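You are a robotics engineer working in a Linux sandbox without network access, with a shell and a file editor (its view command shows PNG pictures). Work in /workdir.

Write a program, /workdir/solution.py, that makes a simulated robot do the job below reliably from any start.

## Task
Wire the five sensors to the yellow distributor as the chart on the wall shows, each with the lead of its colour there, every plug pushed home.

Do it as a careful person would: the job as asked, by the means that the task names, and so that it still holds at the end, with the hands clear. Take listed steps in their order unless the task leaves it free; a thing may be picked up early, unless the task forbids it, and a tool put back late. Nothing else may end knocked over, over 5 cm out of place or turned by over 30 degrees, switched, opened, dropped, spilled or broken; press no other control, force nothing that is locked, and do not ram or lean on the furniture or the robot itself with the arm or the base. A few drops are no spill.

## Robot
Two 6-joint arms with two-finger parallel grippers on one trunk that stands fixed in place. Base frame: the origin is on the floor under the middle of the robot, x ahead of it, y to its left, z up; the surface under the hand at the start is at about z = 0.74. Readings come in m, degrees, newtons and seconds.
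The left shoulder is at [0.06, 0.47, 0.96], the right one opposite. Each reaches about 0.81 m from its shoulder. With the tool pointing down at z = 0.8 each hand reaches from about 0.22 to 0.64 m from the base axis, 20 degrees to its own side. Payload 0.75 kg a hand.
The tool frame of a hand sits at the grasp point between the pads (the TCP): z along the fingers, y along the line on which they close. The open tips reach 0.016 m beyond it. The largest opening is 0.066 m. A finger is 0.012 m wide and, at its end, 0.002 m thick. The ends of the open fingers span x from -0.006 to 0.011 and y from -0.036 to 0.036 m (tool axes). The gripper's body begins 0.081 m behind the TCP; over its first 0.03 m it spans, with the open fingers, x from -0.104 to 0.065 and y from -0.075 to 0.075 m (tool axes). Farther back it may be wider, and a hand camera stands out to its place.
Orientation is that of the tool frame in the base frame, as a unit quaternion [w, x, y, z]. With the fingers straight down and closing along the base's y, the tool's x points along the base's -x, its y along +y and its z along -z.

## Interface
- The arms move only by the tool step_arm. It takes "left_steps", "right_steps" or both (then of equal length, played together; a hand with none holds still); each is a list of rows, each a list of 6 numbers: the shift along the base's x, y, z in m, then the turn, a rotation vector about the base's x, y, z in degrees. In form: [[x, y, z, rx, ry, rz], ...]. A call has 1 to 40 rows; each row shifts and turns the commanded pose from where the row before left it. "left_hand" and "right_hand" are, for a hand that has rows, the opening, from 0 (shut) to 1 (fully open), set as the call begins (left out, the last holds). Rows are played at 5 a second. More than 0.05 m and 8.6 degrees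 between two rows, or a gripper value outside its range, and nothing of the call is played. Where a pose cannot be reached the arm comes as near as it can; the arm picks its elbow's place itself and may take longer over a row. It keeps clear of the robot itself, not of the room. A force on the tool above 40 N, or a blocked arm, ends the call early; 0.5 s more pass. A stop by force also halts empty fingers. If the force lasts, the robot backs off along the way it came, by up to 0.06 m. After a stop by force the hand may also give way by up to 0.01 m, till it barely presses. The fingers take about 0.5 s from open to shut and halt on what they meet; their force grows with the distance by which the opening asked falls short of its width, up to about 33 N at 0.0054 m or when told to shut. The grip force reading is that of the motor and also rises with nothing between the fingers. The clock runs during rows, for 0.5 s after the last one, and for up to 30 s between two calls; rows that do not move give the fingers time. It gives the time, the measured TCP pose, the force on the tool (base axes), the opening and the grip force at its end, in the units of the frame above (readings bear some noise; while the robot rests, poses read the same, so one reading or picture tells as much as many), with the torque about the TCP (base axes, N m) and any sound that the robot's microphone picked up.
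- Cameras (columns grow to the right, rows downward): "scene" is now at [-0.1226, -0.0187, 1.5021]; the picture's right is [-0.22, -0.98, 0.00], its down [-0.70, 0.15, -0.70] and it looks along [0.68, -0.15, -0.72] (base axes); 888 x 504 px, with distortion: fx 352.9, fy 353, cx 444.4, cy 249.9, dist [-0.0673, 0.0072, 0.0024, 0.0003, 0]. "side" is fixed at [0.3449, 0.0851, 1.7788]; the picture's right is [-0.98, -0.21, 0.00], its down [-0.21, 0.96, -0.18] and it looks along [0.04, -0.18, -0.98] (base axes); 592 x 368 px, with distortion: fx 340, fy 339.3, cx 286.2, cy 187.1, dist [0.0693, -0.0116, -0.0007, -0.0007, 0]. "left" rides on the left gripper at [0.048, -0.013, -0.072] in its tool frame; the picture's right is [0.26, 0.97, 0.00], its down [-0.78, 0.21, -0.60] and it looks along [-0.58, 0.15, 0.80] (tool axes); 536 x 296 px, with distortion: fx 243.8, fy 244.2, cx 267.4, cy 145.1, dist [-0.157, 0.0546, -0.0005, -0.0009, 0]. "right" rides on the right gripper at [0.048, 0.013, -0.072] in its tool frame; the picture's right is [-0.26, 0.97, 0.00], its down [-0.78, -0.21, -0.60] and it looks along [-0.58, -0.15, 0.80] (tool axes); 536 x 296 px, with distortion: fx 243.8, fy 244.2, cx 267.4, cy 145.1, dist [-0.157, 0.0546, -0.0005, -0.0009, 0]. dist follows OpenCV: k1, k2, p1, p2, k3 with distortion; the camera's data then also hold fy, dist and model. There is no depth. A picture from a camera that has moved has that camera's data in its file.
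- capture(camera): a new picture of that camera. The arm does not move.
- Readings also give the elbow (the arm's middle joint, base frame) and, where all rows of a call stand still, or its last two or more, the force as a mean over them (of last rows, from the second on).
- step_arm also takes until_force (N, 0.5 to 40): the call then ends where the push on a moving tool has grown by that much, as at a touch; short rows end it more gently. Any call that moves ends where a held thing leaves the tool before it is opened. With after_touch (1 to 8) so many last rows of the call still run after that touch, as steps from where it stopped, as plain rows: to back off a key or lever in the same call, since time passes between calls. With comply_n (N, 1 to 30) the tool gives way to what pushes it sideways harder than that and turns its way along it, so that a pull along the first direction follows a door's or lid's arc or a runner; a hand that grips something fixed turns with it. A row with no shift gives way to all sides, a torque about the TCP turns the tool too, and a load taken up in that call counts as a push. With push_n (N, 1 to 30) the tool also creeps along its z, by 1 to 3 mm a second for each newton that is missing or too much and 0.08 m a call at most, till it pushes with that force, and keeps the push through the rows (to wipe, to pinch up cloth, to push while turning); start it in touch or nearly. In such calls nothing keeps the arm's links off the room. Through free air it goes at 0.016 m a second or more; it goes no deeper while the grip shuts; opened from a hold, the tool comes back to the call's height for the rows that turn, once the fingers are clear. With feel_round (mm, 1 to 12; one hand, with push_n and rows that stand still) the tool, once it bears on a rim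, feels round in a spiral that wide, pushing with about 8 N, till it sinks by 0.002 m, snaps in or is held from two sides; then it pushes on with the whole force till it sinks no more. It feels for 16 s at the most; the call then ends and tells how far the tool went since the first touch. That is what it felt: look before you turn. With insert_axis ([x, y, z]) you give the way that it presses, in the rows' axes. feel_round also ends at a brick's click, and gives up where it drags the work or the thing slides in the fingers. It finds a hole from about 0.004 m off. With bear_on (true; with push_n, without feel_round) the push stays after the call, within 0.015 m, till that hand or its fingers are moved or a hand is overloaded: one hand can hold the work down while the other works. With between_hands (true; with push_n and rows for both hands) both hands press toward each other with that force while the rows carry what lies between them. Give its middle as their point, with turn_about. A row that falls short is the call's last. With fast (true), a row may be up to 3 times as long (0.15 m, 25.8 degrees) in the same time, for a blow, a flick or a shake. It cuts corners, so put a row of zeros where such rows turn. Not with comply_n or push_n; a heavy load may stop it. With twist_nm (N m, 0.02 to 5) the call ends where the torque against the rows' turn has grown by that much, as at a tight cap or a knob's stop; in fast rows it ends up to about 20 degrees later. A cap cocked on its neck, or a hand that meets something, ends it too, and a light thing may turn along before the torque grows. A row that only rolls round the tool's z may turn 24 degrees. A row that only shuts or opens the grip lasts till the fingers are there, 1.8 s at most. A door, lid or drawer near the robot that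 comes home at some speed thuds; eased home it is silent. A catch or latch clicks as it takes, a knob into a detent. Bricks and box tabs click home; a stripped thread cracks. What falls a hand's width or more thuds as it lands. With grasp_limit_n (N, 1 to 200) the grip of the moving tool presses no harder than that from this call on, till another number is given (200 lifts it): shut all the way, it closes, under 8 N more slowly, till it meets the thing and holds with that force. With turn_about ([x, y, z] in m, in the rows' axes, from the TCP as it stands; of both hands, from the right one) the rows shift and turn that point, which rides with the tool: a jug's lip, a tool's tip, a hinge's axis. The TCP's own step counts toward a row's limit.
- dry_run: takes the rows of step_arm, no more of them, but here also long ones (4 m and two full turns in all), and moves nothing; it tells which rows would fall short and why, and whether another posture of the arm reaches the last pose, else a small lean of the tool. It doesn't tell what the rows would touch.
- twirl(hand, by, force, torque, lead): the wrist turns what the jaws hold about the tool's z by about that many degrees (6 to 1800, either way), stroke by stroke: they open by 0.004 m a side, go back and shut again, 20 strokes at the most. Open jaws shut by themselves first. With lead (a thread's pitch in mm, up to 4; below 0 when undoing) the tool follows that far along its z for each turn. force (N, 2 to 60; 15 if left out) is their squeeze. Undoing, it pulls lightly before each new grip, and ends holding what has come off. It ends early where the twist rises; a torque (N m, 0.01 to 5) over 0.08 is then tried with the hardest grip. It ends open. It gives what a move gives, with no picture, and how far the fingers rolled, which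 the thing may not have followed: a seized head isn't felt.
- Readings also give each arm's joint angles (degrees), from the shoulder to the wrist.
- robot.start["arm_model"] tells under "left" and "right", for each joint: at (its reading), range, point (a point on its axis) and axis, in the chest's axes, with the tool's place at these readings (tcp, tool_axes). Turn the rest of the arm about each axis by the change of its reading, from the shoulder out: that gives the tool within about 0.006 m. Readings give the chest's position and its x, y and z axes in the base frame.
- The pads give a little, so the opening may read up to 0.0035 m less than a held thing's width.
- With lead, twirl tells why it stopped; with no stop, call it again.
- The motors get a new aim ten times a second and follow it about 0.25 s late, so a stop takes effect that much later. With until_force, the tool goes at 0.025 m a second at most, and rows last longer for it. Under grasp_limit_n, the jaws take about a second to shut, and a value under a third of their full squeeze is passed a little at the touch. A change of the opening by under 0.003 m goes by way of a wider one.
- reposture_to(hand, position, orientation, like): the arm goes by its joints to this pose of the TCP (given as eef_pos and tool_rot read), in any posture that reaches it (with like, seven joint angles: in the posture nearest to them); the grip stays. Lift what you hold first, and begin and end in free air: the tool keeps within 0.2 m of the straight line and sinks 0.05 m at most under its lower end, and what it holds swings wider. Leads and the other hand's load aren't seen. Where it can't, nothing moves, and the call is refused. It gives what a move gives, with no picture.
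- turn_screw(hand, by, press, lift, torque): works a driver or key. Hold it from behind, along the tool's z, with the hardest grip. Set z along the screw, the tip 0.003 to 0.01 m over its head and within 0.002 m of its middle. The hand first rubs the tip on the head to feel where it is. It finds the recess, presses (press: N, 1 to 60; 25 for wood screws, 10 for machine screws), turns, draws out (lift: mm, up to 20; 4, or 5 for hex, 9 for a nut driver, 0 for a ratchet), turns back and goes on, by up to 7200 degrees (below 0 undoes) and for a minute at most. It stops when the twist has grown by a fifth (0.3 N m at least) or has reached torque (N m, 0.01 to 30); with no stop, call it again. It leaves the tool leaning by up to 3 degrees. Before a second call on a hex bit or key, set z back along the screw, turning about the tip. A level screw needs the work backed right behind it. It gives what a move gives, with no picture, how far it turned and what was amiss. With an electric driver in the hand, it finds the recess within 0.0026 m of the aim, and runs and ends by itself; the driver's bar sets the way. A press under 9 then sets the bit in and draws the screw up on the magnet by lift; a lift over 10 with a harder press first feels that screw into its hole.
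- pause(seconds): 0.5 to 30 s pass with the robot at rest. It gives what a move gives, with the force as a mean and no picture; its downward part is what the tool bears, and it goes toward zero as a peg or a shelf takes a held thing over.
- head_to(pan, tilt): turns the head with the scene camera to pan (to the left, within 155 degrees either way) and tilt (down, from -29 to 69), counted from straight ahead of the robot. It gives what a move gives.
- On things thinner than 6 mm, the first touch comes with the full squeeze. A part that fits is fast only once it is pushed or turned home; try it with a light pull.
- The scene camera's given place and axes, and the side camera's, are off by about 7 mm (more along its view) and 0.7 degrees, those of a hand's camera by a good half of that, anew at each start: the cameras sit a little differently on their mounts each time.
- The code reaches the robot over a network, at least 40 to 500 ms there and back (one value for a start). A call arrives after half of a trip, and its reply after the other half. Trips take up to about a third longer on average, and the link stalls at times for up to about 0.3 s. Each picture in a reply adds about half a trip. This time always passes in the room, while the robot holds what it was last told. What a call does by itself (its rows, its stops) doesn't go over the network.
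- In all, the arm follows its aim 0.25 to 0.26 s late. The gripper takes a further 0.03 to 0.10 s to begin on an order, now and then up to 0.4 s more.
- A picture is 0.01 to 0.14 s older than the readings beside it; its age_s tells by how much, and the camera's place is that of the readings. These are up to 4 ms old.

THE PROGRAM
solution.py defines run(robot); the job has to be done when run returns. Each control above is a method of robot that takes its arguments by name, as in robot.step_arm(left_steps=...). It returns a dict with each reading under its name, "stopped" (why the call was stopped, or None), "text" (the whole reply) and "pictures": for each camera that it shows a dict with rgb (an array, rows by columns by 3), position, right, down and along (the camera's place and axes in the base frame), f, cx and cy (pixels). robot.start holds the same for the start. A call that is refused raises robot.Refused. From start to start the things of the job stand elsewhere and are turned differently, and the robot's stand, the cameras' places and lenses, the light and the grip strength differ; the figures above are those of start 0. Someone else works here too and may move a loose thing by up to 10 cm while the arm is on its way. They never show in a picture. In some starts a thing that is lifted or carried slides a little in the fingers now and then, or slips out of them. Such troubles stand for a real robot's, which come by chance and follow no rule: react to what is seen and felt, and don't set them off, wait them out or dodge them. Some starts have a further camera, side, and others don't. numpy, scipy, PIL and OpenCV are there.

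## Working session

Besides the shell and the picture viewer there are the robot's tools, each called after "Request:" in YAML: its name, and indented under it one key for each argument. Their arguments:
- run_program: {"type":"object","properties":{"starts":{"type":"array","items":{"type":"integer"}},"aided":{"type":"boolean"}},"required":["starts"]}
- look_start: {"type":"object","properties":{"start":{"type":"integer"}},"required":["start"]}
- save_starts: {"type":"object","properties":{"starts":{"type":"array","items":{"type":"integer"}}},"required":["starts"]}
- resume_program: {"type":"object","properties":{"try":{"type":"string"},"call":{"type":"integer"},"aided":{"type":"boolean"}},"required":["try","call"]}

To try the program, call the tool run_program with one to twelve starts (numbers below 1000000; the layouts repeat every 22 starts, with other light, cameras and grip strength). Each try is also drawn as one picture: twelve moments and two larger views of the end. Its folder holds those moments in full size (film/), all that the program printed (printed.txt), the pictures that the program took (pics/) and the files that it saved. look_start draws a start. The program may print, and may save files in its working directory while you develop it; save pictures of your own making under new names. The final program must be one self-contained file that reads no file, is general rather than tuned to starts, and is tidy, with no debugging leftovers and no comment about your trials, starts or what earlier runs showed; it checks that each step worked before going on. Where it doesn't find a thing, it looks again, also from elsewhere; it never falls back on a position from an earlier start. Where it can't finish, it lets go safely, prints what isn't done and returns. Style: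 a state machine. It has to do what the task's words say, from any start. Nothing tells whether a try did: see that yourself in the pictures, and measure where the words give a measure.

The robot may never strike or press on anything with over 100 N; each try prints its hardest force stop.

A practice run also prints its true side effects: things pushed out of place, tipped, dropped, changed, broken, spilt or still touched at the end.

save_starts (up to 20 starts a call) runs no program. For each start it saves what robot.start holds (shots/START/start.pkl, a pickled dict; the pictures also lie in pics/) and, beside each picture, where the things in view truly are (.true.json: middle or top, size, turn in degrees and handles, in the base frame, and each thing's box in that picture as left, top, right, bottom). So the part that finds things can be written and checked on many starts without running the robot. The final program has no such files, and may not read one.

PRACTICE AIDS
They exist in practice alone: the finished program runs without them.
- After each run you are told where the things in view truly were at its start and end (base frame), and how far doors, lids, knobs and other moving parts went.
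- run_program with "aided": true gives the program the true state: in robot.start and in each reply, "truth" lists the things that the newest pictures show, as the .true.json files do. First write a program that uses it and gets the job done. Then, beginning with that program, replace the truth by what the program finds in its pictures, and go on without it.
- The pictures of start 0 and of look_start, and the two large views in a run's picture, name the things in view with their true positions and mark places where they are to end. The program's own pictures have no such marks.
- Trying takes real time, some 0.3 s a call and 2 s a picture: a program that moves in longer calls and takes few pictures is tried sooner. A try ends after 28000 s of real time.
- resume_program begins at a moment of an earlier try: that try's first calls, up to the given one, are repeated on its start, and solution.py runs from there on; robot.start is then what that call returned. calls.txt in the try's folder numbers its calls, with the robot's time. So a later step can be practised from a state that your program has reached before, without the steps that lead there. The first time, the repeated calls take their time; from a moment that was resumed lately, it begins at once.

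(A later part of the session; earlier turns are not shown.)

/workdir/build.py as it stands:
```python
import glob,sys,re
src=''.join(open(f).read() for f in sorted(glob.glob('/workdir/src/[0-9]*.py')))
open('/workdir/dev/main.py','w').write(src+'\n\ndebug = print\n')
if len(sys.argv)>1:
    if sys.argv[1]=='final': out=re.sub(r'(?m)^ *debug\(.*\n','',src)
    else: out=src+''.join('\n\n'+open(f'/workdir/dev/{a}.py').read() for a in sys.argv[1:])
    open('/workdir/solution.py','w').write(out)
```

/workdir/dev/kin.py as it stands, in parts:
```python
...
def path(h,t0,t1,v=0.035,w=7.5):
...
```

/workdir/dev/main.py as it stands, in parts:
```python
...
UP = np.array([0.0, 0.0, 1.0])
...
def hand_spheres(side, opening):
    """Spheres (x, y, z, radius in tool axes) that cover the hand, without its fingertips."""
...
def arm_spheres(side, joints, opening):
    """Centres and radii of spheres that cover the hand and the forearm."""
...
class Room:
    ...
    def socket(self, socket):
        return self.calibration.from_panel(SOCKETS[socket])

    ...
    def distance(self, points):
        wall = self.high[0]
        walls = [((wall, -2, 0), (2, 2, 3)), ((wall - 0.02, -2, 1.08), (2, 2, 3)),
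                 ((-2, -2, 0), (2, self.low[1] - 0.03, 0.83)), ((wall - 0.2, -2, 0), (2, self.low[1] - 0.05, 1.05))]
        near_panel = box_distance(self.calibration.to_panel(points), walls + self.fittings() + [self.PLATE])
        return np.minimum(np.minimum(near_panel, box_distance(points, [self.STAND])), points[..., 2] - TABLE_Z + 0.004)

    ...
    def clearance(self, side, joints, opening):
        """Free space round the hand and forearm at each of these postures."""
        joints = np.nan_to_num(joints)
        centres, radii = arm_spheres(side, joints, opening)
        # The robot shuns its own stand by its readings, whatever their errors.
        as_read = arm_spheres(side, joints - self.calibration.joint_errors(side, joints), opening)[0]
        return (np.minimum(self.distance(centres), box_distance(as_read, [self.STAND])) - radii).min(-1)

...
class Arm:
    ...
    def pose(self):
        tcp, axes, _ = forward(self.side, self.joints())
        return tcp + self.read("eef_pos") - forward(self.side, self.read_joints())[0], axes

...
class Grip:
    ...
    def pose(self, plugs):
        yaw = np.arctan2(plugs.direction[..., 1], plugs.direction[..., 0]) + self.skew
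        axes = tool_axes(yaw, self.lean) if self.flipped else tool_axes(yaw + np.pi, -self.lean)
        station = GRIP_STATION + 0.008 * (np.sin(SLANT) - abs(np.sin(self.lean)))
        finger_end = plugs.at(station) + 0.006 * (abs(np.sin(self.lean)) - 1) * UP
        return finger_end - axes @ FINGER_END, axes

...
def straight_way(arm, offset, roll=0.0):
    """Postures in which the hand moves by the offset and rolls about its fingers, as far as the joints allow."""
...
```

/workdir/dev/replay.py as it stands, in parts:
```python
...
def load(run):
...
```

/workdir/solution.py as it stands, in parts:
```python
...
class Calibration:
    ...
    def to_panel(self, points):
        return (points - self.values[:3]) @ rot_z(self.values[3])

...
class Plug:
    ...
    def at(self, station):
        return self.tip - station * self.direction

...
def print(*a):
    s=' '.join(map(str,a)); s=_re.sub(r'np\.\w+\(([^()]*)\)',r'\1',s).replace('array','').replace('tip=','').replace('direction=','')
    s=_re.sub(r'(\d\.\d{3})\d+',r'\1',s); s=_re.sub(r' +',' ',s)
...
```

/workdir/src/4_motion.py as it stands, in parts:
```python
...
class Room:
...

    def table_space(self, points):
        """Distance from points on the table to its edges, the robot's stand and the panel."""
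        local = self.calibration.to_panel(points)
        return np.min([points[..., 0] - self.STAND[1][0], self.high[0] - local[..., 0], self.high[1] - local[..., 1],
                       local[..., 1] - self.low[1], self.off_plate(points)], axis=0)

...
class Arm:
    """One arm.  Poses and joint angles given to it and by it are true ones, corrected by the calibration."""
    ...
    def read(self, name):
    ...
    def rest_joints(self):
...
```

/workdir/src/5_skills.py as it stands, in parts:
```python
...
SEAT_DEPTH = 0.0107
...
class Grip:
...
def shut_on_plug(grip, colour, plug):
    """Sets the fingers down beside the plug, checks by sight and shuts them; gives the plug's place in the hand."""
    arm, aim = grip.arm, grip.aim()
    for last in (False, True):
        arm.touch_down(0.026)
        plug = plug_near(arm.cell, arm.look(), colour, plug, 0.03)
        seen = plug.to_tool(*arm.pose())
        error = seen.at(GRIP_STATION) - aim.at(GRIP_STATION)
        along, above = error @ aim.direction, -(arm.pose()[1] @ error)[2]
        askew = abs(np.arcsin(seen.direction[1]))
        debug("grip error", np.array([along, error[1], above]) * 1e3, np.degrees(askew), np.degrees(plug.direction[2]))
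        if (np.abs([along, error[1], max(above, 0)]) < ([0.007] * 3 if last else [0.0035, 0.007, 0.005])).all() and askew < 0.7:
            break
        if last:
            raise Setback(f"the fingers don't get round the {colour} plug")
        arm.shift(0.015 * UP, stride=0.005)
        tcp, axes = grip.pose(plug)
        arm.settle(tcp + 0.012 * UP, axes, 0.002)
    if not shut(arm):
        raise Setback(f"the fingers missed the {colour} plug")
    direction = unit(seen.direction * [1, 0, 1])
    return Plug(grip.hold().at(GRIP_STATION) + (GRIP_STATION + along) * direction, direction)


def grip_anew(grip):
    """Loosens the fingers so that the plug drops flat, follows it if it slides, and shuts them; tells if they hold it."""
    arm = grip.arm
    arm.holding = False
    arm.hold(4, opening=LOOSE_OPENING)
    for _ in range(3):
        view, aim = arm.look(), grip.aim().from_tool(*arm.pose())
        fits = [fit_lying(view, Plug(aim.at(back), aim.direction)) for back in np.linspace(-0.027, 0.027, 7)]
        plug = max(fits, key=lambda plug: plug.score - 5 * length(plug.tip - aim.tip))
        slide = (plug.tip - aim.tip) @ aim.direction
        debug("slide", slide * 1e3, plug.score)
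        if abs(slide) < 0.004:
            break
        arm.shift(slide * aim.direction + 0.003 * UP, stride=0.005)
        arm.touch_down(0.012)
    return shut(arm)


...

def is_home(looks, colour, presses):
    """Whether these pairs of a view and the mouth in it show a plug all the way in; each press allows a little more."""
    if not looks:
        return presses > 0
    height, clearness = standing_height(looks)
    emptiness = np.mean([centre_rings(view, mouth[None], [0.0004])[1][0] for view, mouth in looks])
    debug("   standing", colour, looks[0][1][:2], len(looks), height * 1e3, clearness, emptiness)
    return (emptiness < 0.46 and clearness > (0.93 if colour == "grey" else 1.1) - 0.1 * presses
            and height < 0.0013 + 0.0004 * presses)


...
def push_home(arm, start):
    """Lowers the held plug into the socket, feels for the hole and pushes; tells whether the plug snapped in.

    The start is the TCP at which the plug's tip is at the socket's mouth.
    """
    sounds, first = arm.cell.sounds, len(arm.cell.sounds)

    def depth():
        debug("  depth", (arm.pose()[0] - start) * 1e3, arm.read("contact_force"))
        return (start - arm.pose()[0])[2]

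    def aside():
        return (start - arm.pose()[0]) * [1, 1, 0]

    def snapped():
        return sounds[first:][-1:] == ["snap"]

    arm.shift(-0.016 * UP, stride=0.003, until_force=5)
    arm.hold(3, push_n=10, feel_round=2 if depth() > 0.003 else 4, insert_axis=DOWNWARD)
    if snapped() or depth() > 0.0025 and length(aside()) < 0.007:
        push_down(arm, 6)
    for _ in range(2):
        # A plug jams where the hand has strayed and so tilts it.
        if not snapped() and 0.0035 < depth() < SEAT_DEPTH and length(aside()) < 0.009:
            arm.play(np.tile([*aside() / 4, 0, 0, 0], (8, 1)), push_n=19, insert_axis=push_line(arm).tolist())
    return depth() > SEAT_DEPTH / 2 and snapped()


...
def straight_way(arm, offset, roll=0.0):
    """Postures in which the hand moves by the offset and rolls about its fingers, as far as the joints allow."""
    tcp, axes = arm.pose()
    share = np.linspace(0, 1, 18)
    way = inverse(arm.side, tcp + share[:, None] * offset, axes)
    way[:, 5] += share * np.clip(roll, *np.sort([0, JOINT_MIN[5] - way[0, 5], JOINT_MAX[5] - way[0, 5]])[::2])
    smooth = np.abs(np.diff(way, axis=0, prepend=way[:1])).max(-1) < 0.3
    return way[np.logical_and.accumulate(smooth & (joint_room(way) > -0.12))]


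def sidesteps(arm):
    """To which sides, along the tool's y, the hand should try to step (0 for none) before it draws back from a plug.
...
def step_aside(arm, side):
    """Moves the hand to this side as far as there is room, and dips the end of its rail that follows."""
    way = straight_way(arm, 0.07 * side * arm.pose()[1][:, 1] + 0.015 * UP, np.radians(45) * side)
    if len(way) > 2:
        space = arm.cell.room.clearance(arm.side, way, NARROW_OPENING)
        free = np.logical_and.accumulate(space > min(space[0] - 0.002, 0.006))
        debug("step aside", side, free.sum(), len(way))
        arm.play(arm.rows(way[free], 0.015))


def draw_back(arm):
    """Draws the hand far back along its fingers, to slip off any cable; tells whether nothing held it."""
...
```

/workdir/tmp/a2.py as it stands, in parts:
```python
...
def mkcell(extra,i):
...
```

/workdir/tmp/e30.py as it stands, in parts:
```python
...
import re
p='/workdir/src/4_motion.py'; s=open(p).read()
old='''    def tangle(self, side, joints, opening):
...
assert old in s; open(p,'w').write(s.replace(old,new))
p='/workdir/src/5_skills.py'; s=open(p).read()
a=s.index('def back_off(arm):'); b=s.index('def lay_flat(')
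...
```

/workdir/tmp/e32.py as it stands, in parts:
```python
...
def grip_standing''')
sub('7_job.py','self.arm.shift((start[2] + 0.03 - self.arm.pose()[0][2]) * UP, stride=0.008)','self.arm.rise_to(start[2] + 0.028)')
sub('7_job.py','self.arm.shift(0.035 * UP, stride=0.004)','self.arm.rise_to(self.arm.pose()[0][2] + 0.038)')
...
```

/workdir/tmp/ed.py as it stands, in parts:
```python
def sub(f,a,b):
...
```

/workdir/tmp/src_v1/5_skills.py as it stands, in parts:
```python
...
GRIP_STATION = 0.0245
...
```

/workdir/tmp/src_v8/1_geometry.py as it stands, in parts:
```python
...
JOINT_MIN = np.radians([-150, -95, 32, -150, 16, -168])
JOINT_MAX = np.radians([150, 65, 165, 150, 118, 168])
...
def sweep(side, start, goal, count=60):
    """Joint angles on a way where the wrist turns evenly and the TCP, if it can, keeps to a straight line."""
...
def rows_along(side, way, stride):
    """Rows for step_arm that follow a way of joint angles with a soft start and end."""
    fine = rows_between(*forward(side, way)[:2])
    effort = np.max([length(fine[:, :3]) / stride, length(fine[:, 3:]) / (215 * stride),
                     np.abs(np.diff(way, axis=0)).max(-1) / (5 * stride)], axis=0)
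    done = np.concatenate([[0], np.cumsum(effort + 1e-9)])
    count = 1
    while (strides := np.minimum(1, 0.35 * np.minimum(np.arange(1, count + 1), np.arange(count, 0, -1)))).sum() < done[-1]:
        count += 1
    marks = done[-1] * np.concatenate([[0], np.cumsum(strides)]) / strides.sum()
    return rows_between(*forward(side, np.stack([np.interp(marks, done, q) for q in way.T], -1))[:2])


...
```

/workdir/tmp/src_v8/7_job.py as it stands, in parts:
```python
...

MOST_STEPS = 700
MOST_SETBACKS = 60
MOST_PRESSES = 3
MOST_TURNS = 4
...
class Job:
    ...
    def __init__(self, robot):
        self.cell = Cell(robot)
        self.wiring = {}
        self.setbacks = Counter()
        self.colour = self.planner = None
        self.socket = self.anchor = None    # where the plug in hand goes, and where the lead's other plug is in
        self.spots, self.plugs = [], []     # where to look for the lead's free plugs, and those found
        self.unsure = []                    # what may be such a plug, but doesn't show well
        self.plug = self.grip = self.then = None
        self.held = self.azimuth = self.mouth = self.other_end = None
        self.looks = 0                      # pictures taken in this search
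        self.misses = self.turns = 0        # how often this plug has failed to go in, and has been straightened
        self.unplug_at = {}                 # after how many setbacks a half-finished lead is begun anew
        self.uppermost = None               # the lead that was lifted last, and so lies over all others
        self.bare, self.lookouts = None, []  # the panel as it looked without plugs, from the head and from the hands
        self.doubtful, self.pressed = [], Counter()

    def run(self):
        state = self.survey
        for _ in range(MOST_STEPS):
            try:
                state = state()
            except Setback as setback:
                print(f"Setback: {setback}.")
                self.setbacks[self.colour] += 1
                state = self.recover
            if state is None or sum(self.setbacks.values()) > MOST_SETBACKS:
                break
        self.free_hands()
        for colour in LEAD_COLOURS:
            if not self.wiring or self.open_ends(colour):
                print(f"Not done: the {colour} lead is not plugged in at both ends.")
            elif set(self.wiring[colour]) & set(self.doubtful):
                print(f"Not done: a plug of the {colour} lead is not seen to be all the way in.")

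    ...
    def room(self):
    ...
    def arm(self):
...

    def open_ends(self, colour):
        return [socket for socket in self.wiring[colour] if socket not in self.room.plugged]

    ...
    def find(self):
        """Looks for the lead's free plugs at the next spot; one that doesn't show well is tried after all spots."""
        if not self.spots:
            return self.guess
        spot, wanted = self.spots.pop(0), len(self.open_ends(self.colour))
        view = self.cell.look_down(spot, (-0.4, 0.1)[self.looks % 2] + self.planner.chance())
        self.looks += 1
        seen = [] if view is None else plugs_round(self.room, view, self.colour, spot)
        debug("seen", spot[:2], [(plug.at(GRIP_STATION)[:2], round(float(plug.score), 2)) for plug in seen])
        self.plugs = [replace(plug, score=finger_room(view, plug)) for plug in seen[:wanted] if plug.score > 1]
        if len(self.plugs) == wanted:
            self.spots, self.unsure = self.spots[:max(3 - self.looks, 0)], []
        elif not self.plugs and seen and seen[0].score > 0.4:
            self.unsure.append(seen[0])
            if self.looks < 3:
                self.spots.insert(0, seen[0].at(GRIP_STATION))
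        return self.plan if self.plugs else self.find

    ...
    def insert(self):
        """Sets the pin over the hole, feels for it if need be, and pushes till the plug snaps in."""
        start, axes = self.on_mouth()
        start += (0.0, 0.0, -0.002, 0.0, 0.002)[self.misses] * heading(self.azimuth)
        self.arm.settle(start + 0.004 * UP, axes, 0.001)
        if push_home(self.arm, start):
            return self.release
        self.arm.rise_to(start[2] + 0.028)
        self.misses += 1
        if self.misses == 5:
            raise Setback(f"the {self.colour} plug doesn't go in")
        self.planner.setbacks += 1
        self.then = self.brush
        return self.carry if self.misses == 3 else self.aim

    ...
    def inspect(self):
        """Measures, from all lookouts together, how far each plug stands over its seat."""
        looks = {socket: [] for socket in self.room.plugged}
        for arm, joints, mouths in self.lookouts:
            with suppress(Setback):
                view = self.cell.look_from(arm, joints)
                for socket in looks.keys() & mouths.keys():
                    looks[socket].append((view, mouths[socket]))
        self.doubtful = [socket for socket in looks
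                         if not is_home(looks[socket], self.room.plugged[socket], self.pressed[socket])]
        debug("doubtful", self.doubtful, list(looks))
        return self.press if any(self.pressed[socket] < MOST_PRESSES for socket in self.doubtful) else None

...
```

View /workdir/tmp/v.png

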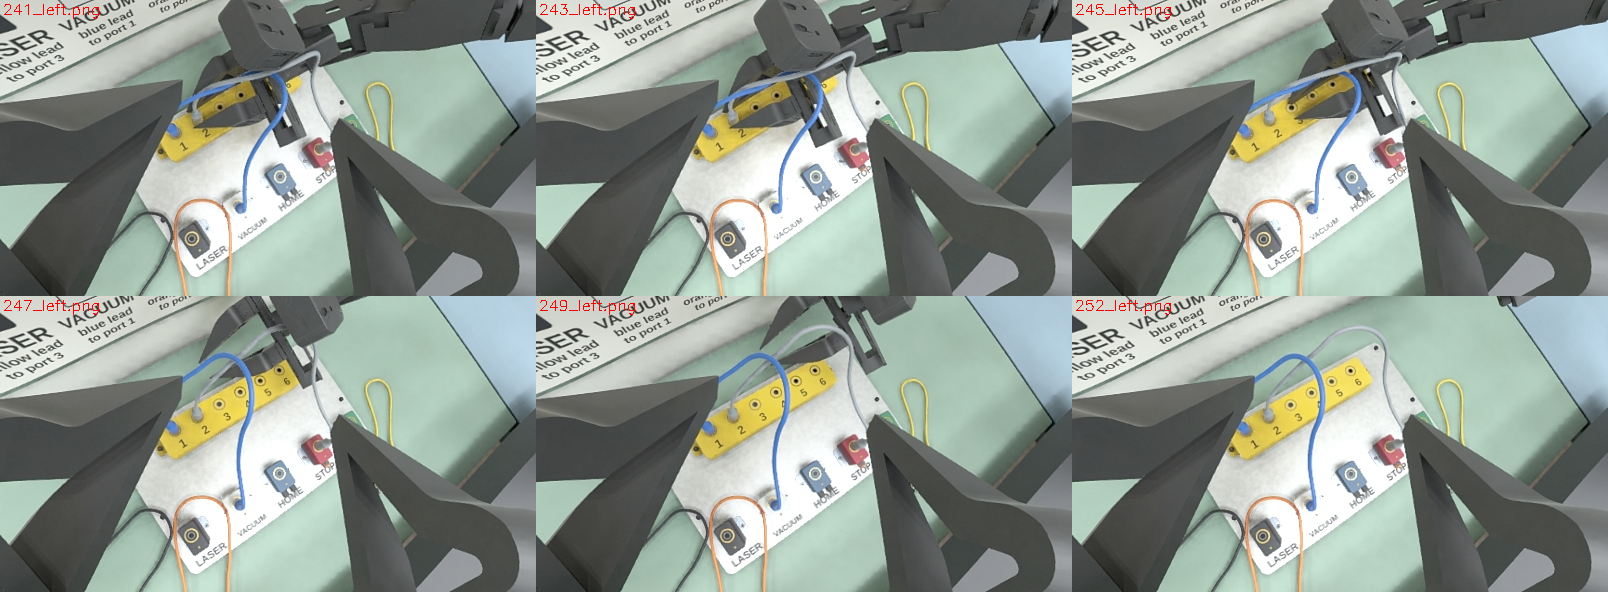

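```bash
cd /workdir; export OMP_NUM_THREADS=1; cat > tmp/e31.py <<'E'
import sys; sys.path.insert(0,'/workdir/tmp')
from ed import *
# stepping aside: the roll comes in late, once the hand has risen a little
sub('5_skills.py','''    way[:, 5] += share * np.clip(roll, *np.sort([0, JOINT_MIN[5] - way[0, 5], JOINT_MAX[5] - way[0, 5]])[::2])
''','''    way[:, 5] += share * np.clip(roll, min(JOINT_MIN[5] - way[0, 5], 0), max(JOINT_MAX[5] - way[0, 5], 0))
''')
sub('5_skills.py','space > min(space[0] - 0.002, 0.006))','space > np.minimum(space[0] - 0.005, 0.005))')
# plugs that needed extra force are inspected more strictly
sub('5_skills.py','''def is_home(looks, colour, presses):
    """Whether these pairs of a view and the mouth in it show a plug all the way in; each press allows a little more."""
''','''def is_home(looks, colour, presses, forced):
    """Whether these pairs of a view and the mouth in it show a plug all the way in.

    Each press allows a little more, but not for a plug that had to be forced: a cable may be pinched under it.
    """
''')
sub('5_skills.py','and height < 0.0013 + 0.0004 * presses)','and height < (0.0009 if forced else 0.0013 + 0.0004 * presses))')
sub('5_skills.py','''    """Lowers the held plug into the socket, feels for the hole and pushes; tells whether the plug snapped in.

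    The start is the TCP at which the plug's tip is at the socket's mouth.
''','''    """Lowers the held plug into the socket, feels for the hole and pushes.

    The start is the TCP at which the plug's tip is at the socket's mouth.
    Tells whether the plug snapped in, and whether it had to be forced.
''')
sub('5_skills.py','''    for _ in range(2):
        # A plug jams''','''    forced = not snapped()
    for _ in range(2):
        # A plug jams''')
sub('5_skills.py','    return depth() > SEAT_DEPTH / 2 and snapped()','    return depth() > SEAT_DEPTH / 2 and snapped(), forced')
sub('7_job.py','''        if push_home(self.arm, start):
            return self.release''','''        snapped, self.forced[self.socket] = push_home(self.arm, start)
        if snapped:
            return self.release''')
sub('7_job.py','''        self.doubtful, self.pressed = [], Counter()
''','''        self.doubtful = []                  # sockets whose plugs may not be all the way in
        self.pressed, self.forced = Counter(), {}   # per socket: how often pressed again, and whether it went in hard
''')
sub('7_job.py','''        self.doubtful = [socket for socket in looks
                         if not is_home(looks[socket], self.room.plugged[socket], self.pressed[socket])]''','''        self.doubtful = [socket for socket, colour in self.room.plugged.items()
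                         if not is_home(looks[socket], colour, self.pressed[socket], self.forced.get(socket))]''')
# no guesses at the table's edges
sub('7_job.py','''        elif not self.plugs and seen and seen[0].score > 0.4:''','''        elif not self.plugs and seen and seen[0].score > 0.4 and not self.room.at_rim(seen[0].at(GRIP_STATION)):''')
sub('4_motion.py','''    def table_space(self, points):''','''    def at_rim(self, point):
        """Whether the point is at the wall or at the table's open side, whose edges look like a grey plug."""
        return (self.calibration.to_panel(point)[:2] > self.high - [0.012, 0.025]).any()

    def table_space(self, points):''')
# time limit
sub('7_job.py','MOST_STEPS = 700\n','MOST_STEPS = 700\nMOST_SECONDS = 2300\n')
sub('7_job.py','''            if state is None or sum(self.setbacks.values()) > MOST_SETBACKS:
                break''','''            if state is None or self.exhausted():
                break''')
sub('7_job.py','''    def open_ends(self, colour):''','''    def exhausted(self):
        return sum(self.setbacks.values()) > MOST_SETBACKS or self.cell.readings["clock"] > MOST_SECONDS

    def open_ends(self, colour):''')
# long lines
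sub('1_geometry.py','''    count = 1
    while (strides := np.minimum(1, 0.35 * np.minimum(np.arange(1, count + 1), np.arange(count, 0, -1)))).sum() < done[-1]:
        count += 1
''','''    strides = np.array([0.35])
    while strides.sum() < done[-1]:
        ramp = 0.35 * np.arange(1, len(strides) + 2)
        strides = np.minimum(np.minimum(ramp, ramp[::-1]), 1)
''')
sub('5_skills.py','''        if (np.abs([along, error[1], max(above, 0)]) < ([0.007] * 3 if last else [0.0035, 0.007, 0.005])).all() and askew < 0.7:
''','''        allowed = [0.007] * 3 if last else [0.0035, 0.007, 0.005]
        if (np.abs([along, error[1], max(above, 0)]) < allowed).all() and askew < 0.7:
''')
sub('5_skills.py','''"""Loosens the fingers so that the plug drops flat, follows it if it slides, and shuts them; tells if they hold it."""''','''"""Loosens the fingers so that the plug drops flat, follows it if it slides and shuts them; tells if it is held."""''')
E
python tmp/e31.py && python build.py final && python tmp/names.py solution.py; grep -n "debug\|truth\|open(" solution.py; python -c "import ast;ast.parse(open('solution.py').read())"; cat > tmp/t31.py <<'E'
import sys; sys.path.insert(0,'/workdir/tmp')
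from a2 import *
import glob,importlib.util
for d in sorted(glob.glob('runs/028*')):
    log,extra=pickle.load(open(d+'/log.pkl','rb')); res=[]
    assert all('clock' in r for n,k,r in log if 'left_eef_pos' in r)
    for st in extra['states']:
        if st[1]!='release': continue
        i=st[0]; c,_=mkcell(extra,i); c.room.plugged=dict(st[5]); c.room.plugged[st[3]]=st[2]
        side='left' if 'left_steps' in log[i][1] else 'right'; arm=c.arms[side]; c.readings=log[i-1][2]
        out=[]; main.debug=lambda *a: out.append(a)
        s=sidesteps(arm)
        j=[k for k in range(i,i+5) if log[k][1].get(side+'_hand')][0]+1; c.readings=log[j][2]
        def play(rows,**k): assert np.isfinite(rows).all(); out.append(len(rows))
        arm.play=play
        for q in (s[0] or 1,-(s[0] or 1)): step_aside(arm,q)
        assert draw_back(arm)
        if s[0]: res.append('%s%d:%d'%(st[2][:3],st[3],out[1][2]))
    print(d[9:],*res, c.room.at_rim(np.array([0.35,0.1,0.746])), c.room.at_rim(np.array([0.7,0.1,0.746])))
# rows_along is unchanged
src=open('/workdir/tmp/src_v8/1_geometry.py').read(); ns={}; exec(src,ns)
a=Arm(None,'right').rest_joints()
for k in (0,1e-4,.01,.05,.3,1):
    w=sweep('right',a,a+k*np.array([.3,.2,-.2,.5,-.3,1])); assert np.allclose(ns['rows_along']('right',w,.03),rows_along('right',w,.03))
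print('ok', 'clock' in pickle.load(open(sorted(glob.glob('shots/*/start.pkl'))[0],'rb')))
E
python tmp/t31.py; cp -r src tmp/src_v9; cp solution.py tmp/final_v9.py
```

```text
undefined set()
unused {'__init__', '__getitem__'}
long []
start46 blu0:18 gre1:15 gre1:16 yel2:15 False True
start48 blu0:18 gre1:15 yel2:11 False True
start49 gre1:13 yel2:9 False True
start52 blu0:16 gre1:2 yel2:16 ora4:18 False True
start54 gre1:12 False True
start57 gre1:10 False True
start59 gre1:11 False True
start64 gre1:15 False True
start65 gre1:13 yel2:18 False True
start66 gre1:12 yel2:12 False True
start67 blu0:18 gre1:11 False True
start73 blu0:18 gre1:14 gre1:9 False True
ok True
```

```bash
cd /workdir; export OMP_NUM_THREADS=1; python - <<'E'
import sys; sys.path.insert(0,'/workdir/tmp')
from a2 import *
np.set_printoptions(precision=4)
log,extra=pickle.load(open('runs/028_start52/log.pkl','rb')); i=232
c,st=mkcell(extra,i); c.room.plugged=dict(st[5]); c.room.plugged[1]='grey'; arm=c.arms['right']
j=[k for k in range(i,i+5) if log[k][1].get('right_hand')][0]+1; c.readings=log[j][2]
way=straight_way(arm,-0.07*arm.pose()[1][:,1]+0.015*UP,-np.radians(45))
print(arm.pose()[0]-c.room.socket(1), c.room.clearance('right',way,0.02))
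ce,r=arm_spheres('right',way[3],0.02); d=c.room.distance(ce)-r; print(d.argmin(),d.min(),c.calibration.to_panel(ce[d.argmin()]),hand_spheres('right',.02)[d.argmin()])
E
```

```text
[-0.0127 -0.0443  0.0204] [ 0.0051  0.0017 -0.0003 -0.0004  0.0003  0.0011  0.0019  0.0029  0.0039  0.005   0.0062  0.0076  0.0101  0.0134  0.0099  0.0066  0.0033  0.0002]
26 -0.0004245313900059604 [ 0.0867 -0.0837  0.7906] [ 0.048  0.013 -0.074  0.019]
```

```bash
cd /workdir; export OMP_NUM_THREADS=1; sed -i 's/arm.pose()\[1\]\[:, 1\] + 0.015 \* UP, np.radians(45)/arm.pose()[1][:, 1] + 0.022 * UP, np.radians(45)/' src/5_skills.py; python build.py final; python tmp/names.py solution.py; grep -c "0.022 \* UP" solution.py; python -c "import solution; print(solution.run)"; rm -rf __pycache__; cp solution.py tmp/final_v9.py
```

```text
undefined set()
unused {'__getitem__', '__init__'}
long []
1
<function run at 0x7f46f8a66ac0>
```

Request:
run_program:
  starts: [100,101,102,103,104,105,106,107,108,109]

```text
start 100: the program ran to its end; ended at 1434 s after 814 calls; force stops 0; side effects: none; picture: runs/031_start100/film.png
truly, at the start (base frame, m): yellow lead middle [0.419, -0.356, 0.743]; yellow plug middle [0.325, -0.325, 0.746], turned -95.0 degrees; yellow plug middle [0.321, -0.371, 0.746], turned -94.0 degrees; blue lead middle [0.52, 0.19, 0.743]; blue plug middle [0.421, 0.207, 0.746], turned -87.0 degrees; blue plug middle [0.424, 0.162, 0.746], turned -87.0 degrees; orange lead middle [0.438, 0.055, 0.743]; orange plug middle [0.354, 0.102, 0.746], turned -113.0 degrees; orange plug middle [0.336, 0.059, 0.746], turned -113.0 degrees; grey lead middle [0.51, -0.384, 0.744]; grey plug middle [0.415, -0.416, 0.746], turned -60.0 degrees; grey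 plug middle [0.44, -0.454, 0.746], turned -58.0 degrees; black lead middle [0.471, 0.279, 0.743]; black plug middle [0.38, 0.32, 0.746], turned -101.0 degrees; black plug middle [0.371, 0.275, 0.746], turned -101.0 degrees
truly, at the end (base frame, m): yellow lead middle [0.457, -0.071, 0.805]; yellow plug middle [0.419, -0.012, 0.795], turned -96.0 degrees; yellow plug middle [0.535, -0.124, 0.785], turned 76.0 degrees; blue lead middle [0.486, -0.032, 0.801]; blue plug middle [0.419, -0.077, 0.79], turned -93.0 degrees; blue plug middle [0.535, -0.061, 0.786], turned -43.0 degrees; orange lead middle [0.495, -0.122, 0.813]; orange plug middle [0.535, -0.188, 0.785], turned 28.0 degrees; orange plug middle [0.419, -0.14, 0.783], turned 79.0 degrees; grey lead middle [0.513, -0.156, 0.804]; grey plug middle [0.535, -0.092, 0.785], turned -62.0 degrees; grey plug middle [0.419, -0.204, 0.787], turned -91.0 degrees; black lead middle [0.467, -0.249, 0.856]; black plug middle [0.535, -0.22, 0.785], turned -115.0 degrees; black plug middle [0.42, -0.268, 0.786], turned -140.0 degrees
Setback: the grey plug is not where it was expected.

start 101: the program ran to its end; ended at 1035 s after 560 calls; force stops 0; side effects: none; picture: runs/031_start101/film.png
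truly, at the start (base frame, m): yellow lead middle [0.321, -0.253, 0.746]; yellow plug middle [0.23, -0.208, 0.746], turned -78.0 degrees; yellow plug middle [0.239, -0.253, 0.746], turned -78.0 degrees; blue lead middle [0.458, 0.255, 0.743]; blue plug middle [0.359, 0.244, 0.746], turned -70.0 degrees; blue plug middle [0.374, 0.201, 0.746], turned -70.0 degrees; orange lead middle [0.316, 0.097, 0.743]; orange plug middle [0.232, 0.135, 0.746], turned -114.0 degrees; orange plug middle [0.213, 0.093, 0.746], turned -114.0 degrees; grey lead middle [0.32, -0.489, 0.743]; grey plug middle [0.25, -0.418, 0.746], turned -123.0 degrees; grey plug middle [0.225, -0.456, 0.746], turned -123.0 degrees; black lead middle [0.377, 0.38, 0.743]; black plug middle [0.278, 0.369, 0.746], turned -70.0 degrees; black plug middle [0.293, 0.326, 0.746], turned -70.0 degrees
truly, at the end (base frame, m): yellow lead middle [0.413, 0.011, 0.834]; yellow plug middle [0.435, -0.073, 0.786], turned -11.0 degrees; yellow plug middle [0.319, 0.037, 0.796], turned 6.0 degrees; blue lead middle [0.383, -0.063, 0.804]; blue plug middle [0.319, -0.026, 0.789], turned 176.0 degrees; blue plug middle [0.435, -0.01, 0.785], turned 29.0 degrees; orange lead middle [0.402, -0.106, 0.809]; orange plug middle [0.435, -0.137, 0.785], turned -63.0 degrees; orange plug middle [0.319, -0.089, 0.783], turned 133.0 degrees; grey lead middle [0.38, -0.072, 0.793]; grey plug middle [0.319, -0.154, 0.787], turned -125.0 degrees; grey plug middle [0.436, -0.041, 0.786], turned 35.0 degrees; black lead middle [0.37, -0.219, 0.82]; black plug middle [0.435, -0.17, 0.785], turned -110.0 degrees; black plug middle [0.319, -0.218, 0.785], turned 103.0 degrees; nozzle shaft middle [0.181, -0.815, 0.777], turned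 -90.0 degrees

start 102: the program ran to its end; ended at 2335 s after 1219 calls; force stops 0; side effects: none; picture: runs/031_start102/film.png
truly, at the start (base frame, m): yellow lead middle [0.368, -0.369, 0.743]; yellow plug middle [0.272, -0.329, 0.746], turned -84.0 degrees; yellow plug middle [0.278, -0.375, 0.746], turned -84.0 degrees; blue lead middle [0.352, 0.082, 0.745]; blue plug middle [0.256, 0.057, 0.746], turned -59.0 degrees; blue plug middle [0.279, 0.017, 0.746], turned -59.0 degrees; orange lead middle [0.435, 0.119, 0.743]; orange plug middle [0.337, 0.1, 0.746], turned -66.0 degrees; orange plug middle [0.356, 0.058, 0.746], turned -66.0 degrees; grey lead middle [0.567, -0.543, 0.743]; grey plug middle [0.469, -0.523, 0.746], turned -88.0 degrees; grey plug middle [0.47, -0.569, 0.746], turned -88.0 degrees; black lead middle [0.554, 0.195, 0.743]; black plug middle [0.461, 0.231, 0.746], turned -98.0 degrees; black plug middle [0.455, 0.185, 0.746], turned -98.0 degrees
truly, at the end (base frame, m): yellow lead middle [0.406, -0.088, 0.791]; yellow plug middle [0.334, -0.172, 0.746], turned 173.0 degrees; yellow plug middle [0.418, -0.063, 0.796], turned 59.0 degrees; blue lead middle [0.488, -0.16, 0.799]; blue plug middle [0.535, -0.11, 0.785], turned -140.0 degrees; blue plug middle [0.42, -0.126, 0.789], turned -10.0 degrees; orange lead middle [0.488, -0.185, 0.843]; orange plug middle [0.535, -0.238, 0.785], turned -16.0 degrees; orange plug middle [0.419, -0.19, 0.783], turned -50.0 degrees; grey lead middle [0.509, -0.223, 0.801]; grey plug middle [0.536, -0.142, 0.787], turned -145.0 degrees; grey plug middle [0.419, -0.254, 0.787], turned -96.0 degrees; black lead middle [0.467, -0.243, 0.836]; black plug middle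 [0.419, -0.318, 0.785], turned -24.0 degrees; black plug middle [0.535, -0.27, 0.785], turned -20.0 degrees; door middle [0.566, 0.799, 0.999], turned to 0.0 degrees (shut 0.0, open 100.0)
truly, parts that move: door turns from 0 (shut) to 100 (open) degrees: 0 at the start, 0 to 0 on the way, 0 at the end
Setback: no plug of the blue lead is found where it can be gripped.
Setback: no plug of the blue lead is found where it can be gripped.
Setback: no plug of the blue lead is found where it can be gripped.
Setback: the fingers don't get round the orange plug.
Setback: the blue plug is not where it was expected.
Setback: the pose is out of the right arm's reach.
Setback: the fingers missed the yellow plug.
Setback: no plug of the yellow lead is found where it can be gripped.
Setback: no plug of the yellow lead is found where it can be gripped.
Setback: no plug of the yellow lead is found where it can be gripped.
Setback: the left arm doesn't get through.
Setback: the yellow plug is not where it was expected.
Not done: the yellow lead is not plugged in at both ends.

start 103: the program ran to its end; ended at 1807 s after 988 calls; force stops 0; side effects: none; picture: runs/031_start103/film.png
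truly, at the start (base frame, m): yellow lead middle [0.305, -0.29, 0.743]; yellow plug middle [0.222, -0.231, 0.746], turned -103.0 degrees; yellow plug middle [0.212, -0.276, 0.746], turned -103.0 degrees; blue lead middle [0.383, 0.236, 0.743]; blue plug middle [0.283, 0.234, 0.746], turned -76.0 degrees; blue plug middle [0.294, 0.19, 0.746], turned -76.0 degrees; orange lead middle [0.304, 0.1, 0.743]; orange plug middle [0.21, 0.128, 0.746], turned -96.0 degrees; orange plug middle [0.205, 0.082, 0.746], turned -96.0 degrees; grey lead middle [0.404, -0.459, 0.743]; grey plug middle [0.317, -0.41, 0.746], turned -107.0 degrees; grey plug middle [0.304, -0.454, 0.746], turned -107.0 degrees; black lead middle [0.428, 0.337, 0.743]; black plug middle [0.331, 0.356, 0.746], turned -88.0 degrees; black plug middle [0.332, 0.311, 0.746], turned -88.0 degrees
truly, at the end (base frame, m): yellow lead middle [0.409, 0.007, 0.81]; yellow plug middle [0.319, 0.038, 0.795], turned -109.0 degrees; yellow plug middle [0.435, -0.073, 0.786], turned 35.0 degrees; blue lead middle [0.397, 0.005, 0.795]; blue plug middle [0.32, -0.027, 0.79], turned 133.0 degrees; blue plug middle [0.435, -0.01, 0.785], turned -97.0 degrees; orange lead middle [0.405, -0.093, 0.806]; orange plug middle [0.318, -0.09, 0.783], turned -120.0 degrees; orange plug middle [0.435, -0.138, 0.786], turned 169.0 degrees; grey lead middle [0.353, -0.061, 0.82]; grey plug middle [0.319, -0.153, 0.787], turned -113.0 degrees; grey plug middle [0.434, -0.042, 0.786], turned -13.0 degrees; black lead middle [0.362, -0.147, 0.828]; black plug middle [0.319, -0.218, 0.785], turned 5.0 degrees; black plug middle [0.435, -0.169, 0.786], turned -154.0 degrees; nozzle shaft middle [0.181, -0.815, 0.777], turned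 -90.0 degrees
Setback: the fingers don't get round the yellow plug.
Setback: the yellow plug is not where it was expected.
Setback: the yellow plug is not where it was expected.
Setback: the yellow plug is not where it was expected.
Setback: the plug slipped out of the right hand.

start 104: the program ran to its end; ended at 1134 s after 598 calls; force stops 0; side effects: none; picture: runs/031_start104/film.png
truly, at the start (base frame, m): yellow lead middle [0.336, -0.171, 0.744]; yellow plug middle [0.275, -0.092, 0.746], turned -128.0 degrees; yellow plug middle [0.247, -0.129, 0.746], turned -128.0 degrees; blue lead middle [0.387, 0.338, 0.743]; blue plug middle [0.286, 0.34, 0.746], turned -75.0 degrees; blue plug middle [0.298, 0.295, 0.746], turned -75.0 degrees; orange lead middle [0.285, 0.153, 0.743]; orange plug middle [0.22, 0.143, 0.746], turned -105.0 degrees; orange plug middle [0.208, 0.099, 0.746], turned -105.0 degrees; grey lead middle [0.496, -0.36, 0.743]; grey plug middle [0.412, -0.306, 0.746], turned -109.0 degrees; grey plug middle [0.397, -0.35, 0.746], turned -109.0 degrees; black lead middle [0.493, 0.391, 0.743]; black plug middle [0.397, 0.42, 0.746], turned -93.0 degrees; black plug middle [0.395, 0.374, 0.746], turned -93.0 degrees
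truly, at the end (base frame, m): yellow lead middle [0.424, 0.069, 0.866]; yellow plug middle [0.485, 0.026, 0.785], turned 165.0 degrees; yellow plug middle [0.369, 0.138, 0.796], turned -49.0 degrees; blue lead middle [0.428, 0.041, 0.794]; blue plug middle [0.485, 0.09, 0.785], turned -163.0 degrees; blue plug middle [0.368, 0.074, 0.79], turned -89.0 degrees; orange lead middle [0.436, 0.007, 0.811]; orange plug middle [0.369, 0.01, 0.783], turned -92.0 degrees; orange plug middle [0.485, -0.038, 0.785], turned 172.0 degrees; grey lead middle [0.434, -0.042, 0.838]; grey plug middle [0.485, 0.058, 0.787], turned -150.0 degrees; grey plug middle [0.37, -0.055, 0.788], turned -91.0 degrees; black lead middle [0.421, -0.052, 0.825]; black plug middle [0.369, -0.118, 0.785], turned -121.0 degrees; black plug middle [0.485, -0.07, 0.786], turned 31.0 degrees; nozzle shaft middle [0.231, -0.715, 0.777], turned -90.0 degrees

start 105: the program ran to its end; ended at 1980 s after 1087 calls; force stops 0; side effects: none; picture: runs/031_start105/film.png
truly, at the start (base frame, m): yellow lead middle [0.386, -0.359, 0.746]; yellow plug middle [0.291, -0.32, 0.746], turned -81.0 degrees; yellow plug middle [0.298, -0.365, 0.746], turned -81.0 degrees; blue lead middle [0.481, 0.043, 0.744]; blue plug middle [0.384, 0.068, 0.746], turned -92.0 degrees; blue plug middle [0.384, 0.021, 0.746], turned -92.0 degrees; orange lead middle [0.395, 0.072, 0.743]; orange plug middle [0.304, 0.114, 0.746], turned -101.0 degrees; orange plug middle [0.295, 0.068, 0.746], turned -101.0 degrees; grey lead middle [0.441, -0.531, 0.743]; grey plug middle [0.341, -0.529, 0.746], turned -78.0 degrees; grey plug middle [0.35, -0.574, 0.746], turned -78.0 degrees; black lead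 middle [0.451, 0.207, 0.743]; black plug middle [0.357, 0.24, 0.746], turned -96.0 degrees; black plug middle [0.353, 0.194, 0.746], turned -96.0 degrees
truly, at the end (base frame, m): yellow lead middle [0.405, -0.131, 0.841]; yellow plug middle [0.485, -0.174, 0.785], turned 119.0 degrees; yellow plug middle [0.37, -0.061, 0.796], turned -93.0 degrees; blue lead middle [0.433, -0.167, 0.801]; blue plug middle [0.369, -0.126, 0.789], turned -123.0 degrees; blue plug middle [0.485, -0.111, 0.786], turned 0.0 degrees; orange lead middle [0.407, -0.21, 0.813]; orange plug middle [0.485, -0.239, 0.786], turned -86.0 degrees; orange plug middle [0.369, -0.19, 0.783], turned -84.0 degrees; grey lead middle [0.415, -0.177, 0.814]; grey plug middle [0.484, -0.142, 0.786], turned -64.0 degrees; grey plug middle [0.369, -0.254, 0.787], turned -61.0 degrees; black lead middle [0.423, -0.248, 0.807]; black plug middle [0.369, -0.318, 0.786], turned -4.0 degrees; black plug middle [0.485, -0.27, 0.785], turned 15.0 degrees; door middle [0.516, 0.799, 0.999], turned to 0.0 degrees (shut 0.0, open 100.0)
truly, parts that move: door turns from 0 (shut) to 100 (open) degrees: 0 at the start, 0 to 0 on the way, 0 at the end
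Setback: the fingers don't get round the grey plug.
Setback: the fingers don't get round the grey plug.
Setback: the fingers don't get round the grey plug.
Setback: the fingers don't get round the grey plug.
Setback: the orange plug lies awkwardly for this grip.
Setback: the orange plug lies awkwardly for this grip.
Setback: the orange plug lies awkwardly for this grip.
Setback: the orange plug is not where it was expected.
Setback: the orange plug is not where it was expected.
Setback: the orange plug is not where it was expected.
Setback: the orange plug is not where it was expected.

start 106: the program ran to its end; ended at 1255 s after 724 calls; force stops 0; side effects: none; picture: runs/031_start106/film.png
truly, at the start (base frame, m): yellow lead middle [0.32, -0.167, 0.743]; yellow plug middle [0.257, -0.087, 0.746], turned -103.0 degrees; yellow plug middle [0.247, -0.132, 0.746], turned -103.0 degrees; blue lead middle [0.479, 0.352, 0.743]; blue plug middle [0.379, 0.341, 0.746], turned -71.0 degrees; blue plug middle [0.394, 0.298, 0.746], turned -71.0 degrees; orange lead middle [0.381, 0.183, 0.745]; orange plug middle [0.288, 0.176, 0.746], turned -84.0 degrees; orange plug middle [0.292, 0.131, 0.746], turned -83.0 degrees; grey lead middle [0.438, -0.273, 0.743]; grey plug middle [0.345, -0.309, 0.746], turned -56.0 degrees; grey plug middle [0.371, -0.347, 0.746], turned -56.0 degrees; black lead middle [0.321, 0.343, 0.743]; black plug middle [0.229, 0.311, 0.746], turned -62.0 degrees; black plug middle [0.251, 0.27, 0.746], turned -62.0 degrees
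truly, at the end (base frame, m): yellow lead middle [0.399, 0.064, 0.837]; yellow plug middle [0.485, 0.026, 0.786], turned 162.0 degrees; yellow plug middle [0.369, 0.138, 0.795], turned -51.0 degrees; blue lead middle [0.431, 0.121, 0.842]; blue plug middle [0.485, 0.09, 0.785], turned -121.0 degrees; blue plug middle [0.369, 0.074, 0.789], turned 14.0 degrees; orange lead middle [0.447, 0.019, 0.849]; orange plug middle [0.37, 0.01, 0.784], turned -93.0 degrees; orange plug middle [0.484, -0.039, 0.786], turned 33.0 degrees; grey lead middle [0.413, 0.027, 0.789]; grey plug middle [0.37, -0.054, 0.788], turned -70.0 degrees; grey plug middle [0.485, 0.059, 0.786], turned 119.0 degrees; black lead middle [0.452, -0.111, 0.802]; black plug middle [0.369, -0.118, 0.785], turned -115.0 degrees; black plug middle [0.485, -0.07, 0.786], turned 31.0 degrees; nozzle shaft middle [0.231, -0.715, 0.777], turned -90.0 degrees
Setback: the plug slipped out of the left hand.
Setback: the plug slipped out of the right hand.

start 107: the program ran to its end; ended at 1175 s after 647 calls; force stops 0; side effects: none; picture: runs/031_start107/film.png
truly, at the start (base frame, m): yellow lead middle [0.356, -0.182, 0.743]; yellow plug middle [0.254, -0.172, 0.746], turned -77.0 degrees; yellow plug middle [0.265, -0.216, 0.746], turned -77.0 degrees; blue lead middle [0.478, 0.268, 0.743]; blue plug middle [0.378, 0.271, 0.746], turned -78.0 degrees; blue plug middle [0.387, 0.226, 0.746], turned -78.0 degrees; orange lead middle [0.301, 0.147, 0.745]; orange plug middle [0.209, 0.162, 0.746], turned -84.0 degrees; orange plug middle [0.214, 0.116, 0.746], turned -84.0 degrees; grey lead middle [0.386, -0.261, 0.743]; grey plug middle [0.286, -0.254, 0.746],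 turned -81.0 degrees; grey plug middle [0.293, -0.299, 0.746], turned -81.0 degrees; black lead middle [0.311, 0.329, 0.743]; black plug middle [0.213, 0.309, 0.746], turned -65.0 degrees; black plug middle [0.232, 0.268, 0.746], turned -65.0 degrees
truly, at the end (base frame, m): yellow lead middle [0.417, 0.075, 0.82]; yellow plug middle [0.485, 0.026, 0.785], turned 172.0 degrees; yellow plug middle [0.369, 0.138, 0.795], turned -49.0 degrees; blue lead middle [0.434, 0.049, 0.801]; blue plug middle [0.369, 0.075, 0.79], turned -92.0 degrees; blue plug middle [0.485, 0.089, 0.786], turned 72.0 degrees; orange lead middle [0.444, 0.018, 0.849]; orange plug middle [0.368, 0.01, 0.784], turned -91.0 degrees; orange plug middle [0.485, -0.038, 0.785], turned 33.0 degrees; grey lead middle [0.433, 0.027, 0.803]; grey plug middle [0.37, -0.055, 0.788], turned -89.0 degrees; grey plug middle [0.486, 0.058, 0.786], turned -14.0 degrees; black lead middle [0.413, -0.075, 0.818]; black plug middle [0.485, -0.069, 0.785], turned -150.0 degrees; black plug middle [0.369, -0.118, 0.785], turned -116.0 degrees; nozzle shaft middle [0.231, -0.715, 0.777], turned -90.0 degrees
Setback: the left hand is caught in a cable.

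start 108: the program ran to its end; ended at 1335 s after 765 calls; force stops 6, the hardest at 46 N; side effects: none; picture: runs/031_start108/film.png
truly, at the start (base frame, m): yellow lead middle [0.298, -0.322, 0.743]; yellow plug middle [0.223, -0.257, 0.746], turned -118.0 degrees; yellow plug middle [0.201, -0.298, 0.746], turned -118.0 degrees; blue lead middle [0.429, 0.182, 0.743]; blue plug middle [0.344, 0.235, 0.746], turned -109.0 degrees; blue plug middle [0.329, 0.191, 0.746], turned -109.0 degrees; orange lead middle [0.279, 0.098, 0.743]; orange plug middle [0.192, 0.074, 0.746], turned -77.0 degrees; orange plug middle [0.203, 0.029, 0.746], turned -77.0 degrees; grey lead middle [0.419, -0.463, 0.743]; grey plug middle [0.322, -0.438, 0.746], turned -91.0 degrees; grey plug middle [0.321, -0.484, 0.746], turned -91.0 degrees; black lead middle [0.445, 0.37, 0.743]; black plug middle [0.346, 0.36, 0.746], turned -71.0 degrees; black plug middle [0.361, 0.317, 0.746], turned -71.0 degrees
truly, at the end (base frame, m): yellow lead middle [0.405, 0.004, 0.807]; yellow plug middle [0.319, 0.037, 0.795], turned 136.0 degrees; yellow plug middle [0.435, -0.073, 0.786], turned -10.0 degrees; blue lead middle [0.397, -0.067, 0.817]; blue plug middle [0.319, -0.026, 0.79], turned -130.0 degrees; blue plug middle [0.435, -0.011, 0.786], turned -20.0 degrees; orange lead middle [0.399, -0.128, 0.809]; orange plug middle [0.319, -0.09, 0.783], turned 54.0 degrees; orange plug middle [0.435, -0.137, 0.786], turned -13.0 degrees; grey lead middle [0.39, -0.115, 0.805]; grey plug middle [0.435, -0.042, 0.786], turned -53.0 degrees; grey plug middle [0.319, -0.154, 0.787], turned -137.0 degrees; black lead middle [0.404, -0.177, 0.803]; black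 plug middle [0.319, -0.218, 0.785], turned -117.0 degrees; black plug middle [0.435, -0.17, 0.785], turned -20.0 degrees; nozzle shaft middle [0.181, -0.815, 0.777], turned -90.0 degrees
Setback: the plug slipped out of the right hand.
Setback: the left arm doesn't get through.
Setback: the left arm doesn't get through.
Setback: the left arm doesn't get through.
Setback: the black plug is not where it was expected.

start 109: the program ran to its end; ended at 2311 s after 1298 calls; force stops 0; side effects: none; picture: runs/031_start109/film.png
truly, at the start (base frame, m): yellow lead middle [0.322, -0.347, 0.743]; yellow plug middle [0.24, -0.291, 0.746], turned -111.0 degrees; yellow plug middle [0.223, -0.334, 0.746], turned -111.0 degrees; blue lead middle [0.509, 0.188, 0.743]; blue plug middle [0.425, 0.242, 0.746], turned -110.0 degrees; blue plug middle [0.41, 0.198, 0.746], turned -110.0 degrees; orange lead middle [0.437, 0.13, 0.743]; orange plug middle [0.341, 0.159, 0.746], turned -94.0 degrees; orange plug middle [0.338, 0.114, 0.746], turned -94.0 degrees; grey lead middle [0.423, -0.354, 0.743]; grey plug middle [0.324, -0.351, 0.746], turned -77.0 degrees; grey plug middle [0.332, -0.397, 0.746], turned -79.0 degrees; black lead middle [0.396, 0.29, 0.743]; black plug middle [0.297, 0.307, 0.746], turned -86.0 degrees; black plug middle [0.3, 0.261, 0.746], turned -86.0 degrees
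truly, at the end (base frame, m): yellow lead middle [0.286, -0.035, 0.773]; yellow plug middle [0.37, 0.037, 0.796], turned -94.0 degrees; yellow plug middle [0.231, -0.15, 0.75], turned 46.0 degrees; blue lead middle [0.448, -0.059, 0.802]; blue plug middle [0.485, -0.01, 0.785], turned -151.0 degrees; blue plug middle [0.369, -0.026, 0.789], turned -94.0 degrees; orange lead middle [0.452, -0.079, 0.809]; orange plug middle [0.37, -0.09, 0.784], turned -112.0 degrees; orange plug middle [0.485, -0.138, 0.785], turned 35.0 degrees; grey lead middle [0.446, -0.113, 0.814]; grey plug middle [0.369, -0.154, 0.789], turned -86.0 degrees; grey plug middle [0.485, -0.043, 0.788], turned 170.0 degrees; black lead middle [0.434, -0.159, 0.805]; black plug middle [0.369, -0.218, 0.785], turned -54.0 degrees; black plug middle [0.486, -0.169, 0.786], turned 20.0 degrees; nozzle shaft middle [0.231, -0.815, 0.777], turned -90.0 degrees
Setback: the plug slipped out of the right hand.
Setback: the yellow plug is not where it was expected.
Setback: the yellow plug is not where it was expected.
Setback: the yellow plug is not where it was expected.
Setback: no plug of the yellow lead is found where it can be gripped.
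Not done: the yellow lead is not plugged in at both ends.
```

```bash
cd /workdir; cmp solution.py runs/031_start100/solution.py && echo same; python - <<'E'
import cv2,glob,numpy as np,os
ims=[]
for s in (102,109,104,100):
    fs=sorted(glob.glob(f'runs/031_start{s}/pics/*_scene.png'),key=lambda f:int(os.path.basename(f).split('_')[0]))
    im=cv2.imread(fs[-1]); h,w=im.shape[:2]
    im=cv2.resize(im[int(h*.3):int(h*.85),int(w*.28):int(w*.78)],(800,500),interpolation=cv2.INTER_CUBIC); cv2.putText(im,f'{s} {os.path.basename(fs[-1])}',(4,20),0,.7,(0,0,255),2); ims.append(im)
cv2.imwrite('tmp/v.png',np.vstack([np.hstack(ims[:2]),np.hstack(ims[2:])]))
E
grep -n "#" solution.py | grep -v "# -----" | cut -c1-150; grep -n "MOST_SECONDS" solution.py
```

```text
same
22:# The arm: yaw, shoulder, elbow, roll, pitch and twist joints.
32:# The panel, from the socket of its middle sensor: six ports, then five sensors, each from left to right.
232:# The leads' colours, relative to white paper.
462:# A plug, counted from its tip: pin, metal collar, coloured body, strain relief.
468:# In the tool's axes: the end of the fingers, the middle of their pads and the line on which they close.
471:# How surfaces look beside the table's green: log red/green, log blue/green, log brightness and its spread.
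791:        # The robot shuns its own stand by its readings, whatever their errors.
1420:    # The joints trail their aim; taking half of that back keeps the hand from going on as it rises.
1458:        # A plug jams where the hand has strayed and so tilts it.
1538:    # The force is watched once the joints' friction has turned to the new direction.
1760:        self.socket = self.anchor = None    # where the plug in hand goes, and where the lead's other plug is in
1761:        self.spots, self.plugs = [], []     # where to look for the lead's free plugs, and those found
1762:        self.unsure = []                    # what may be such a plug, but doesn't show well
1765:        self.looks = 0                      # pictures taken in this search
1766:        self.misses = self.turns = 0        # how often this plug has failed to go in, and has been straightened
1767:        self.unplug_at = {}                 # after how many setbacks a half-finished lead is begun anew
1768:        self.uppermost = None               # the lead that was lifted last, and so lies over all others
1769:        self.bare, self.lookouts = None, []  # the panel as it looked without plugs, from the head and from the hands
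1770:        self.doubtful = []                  # sockets whose plugs may not be all the way in
1771:        self.pressed, self.forced = Counter(), {}   # per socket: how often pressed again, and whether it went in hard
1791:    # Helpers
1886:    # States
1744:MOST_SECONDS = 2300
1806:        return sum(self.setbacks.values()) > MOST_SETBACKS or self.cell.readings["clock"] > MOST_SECONDS
```

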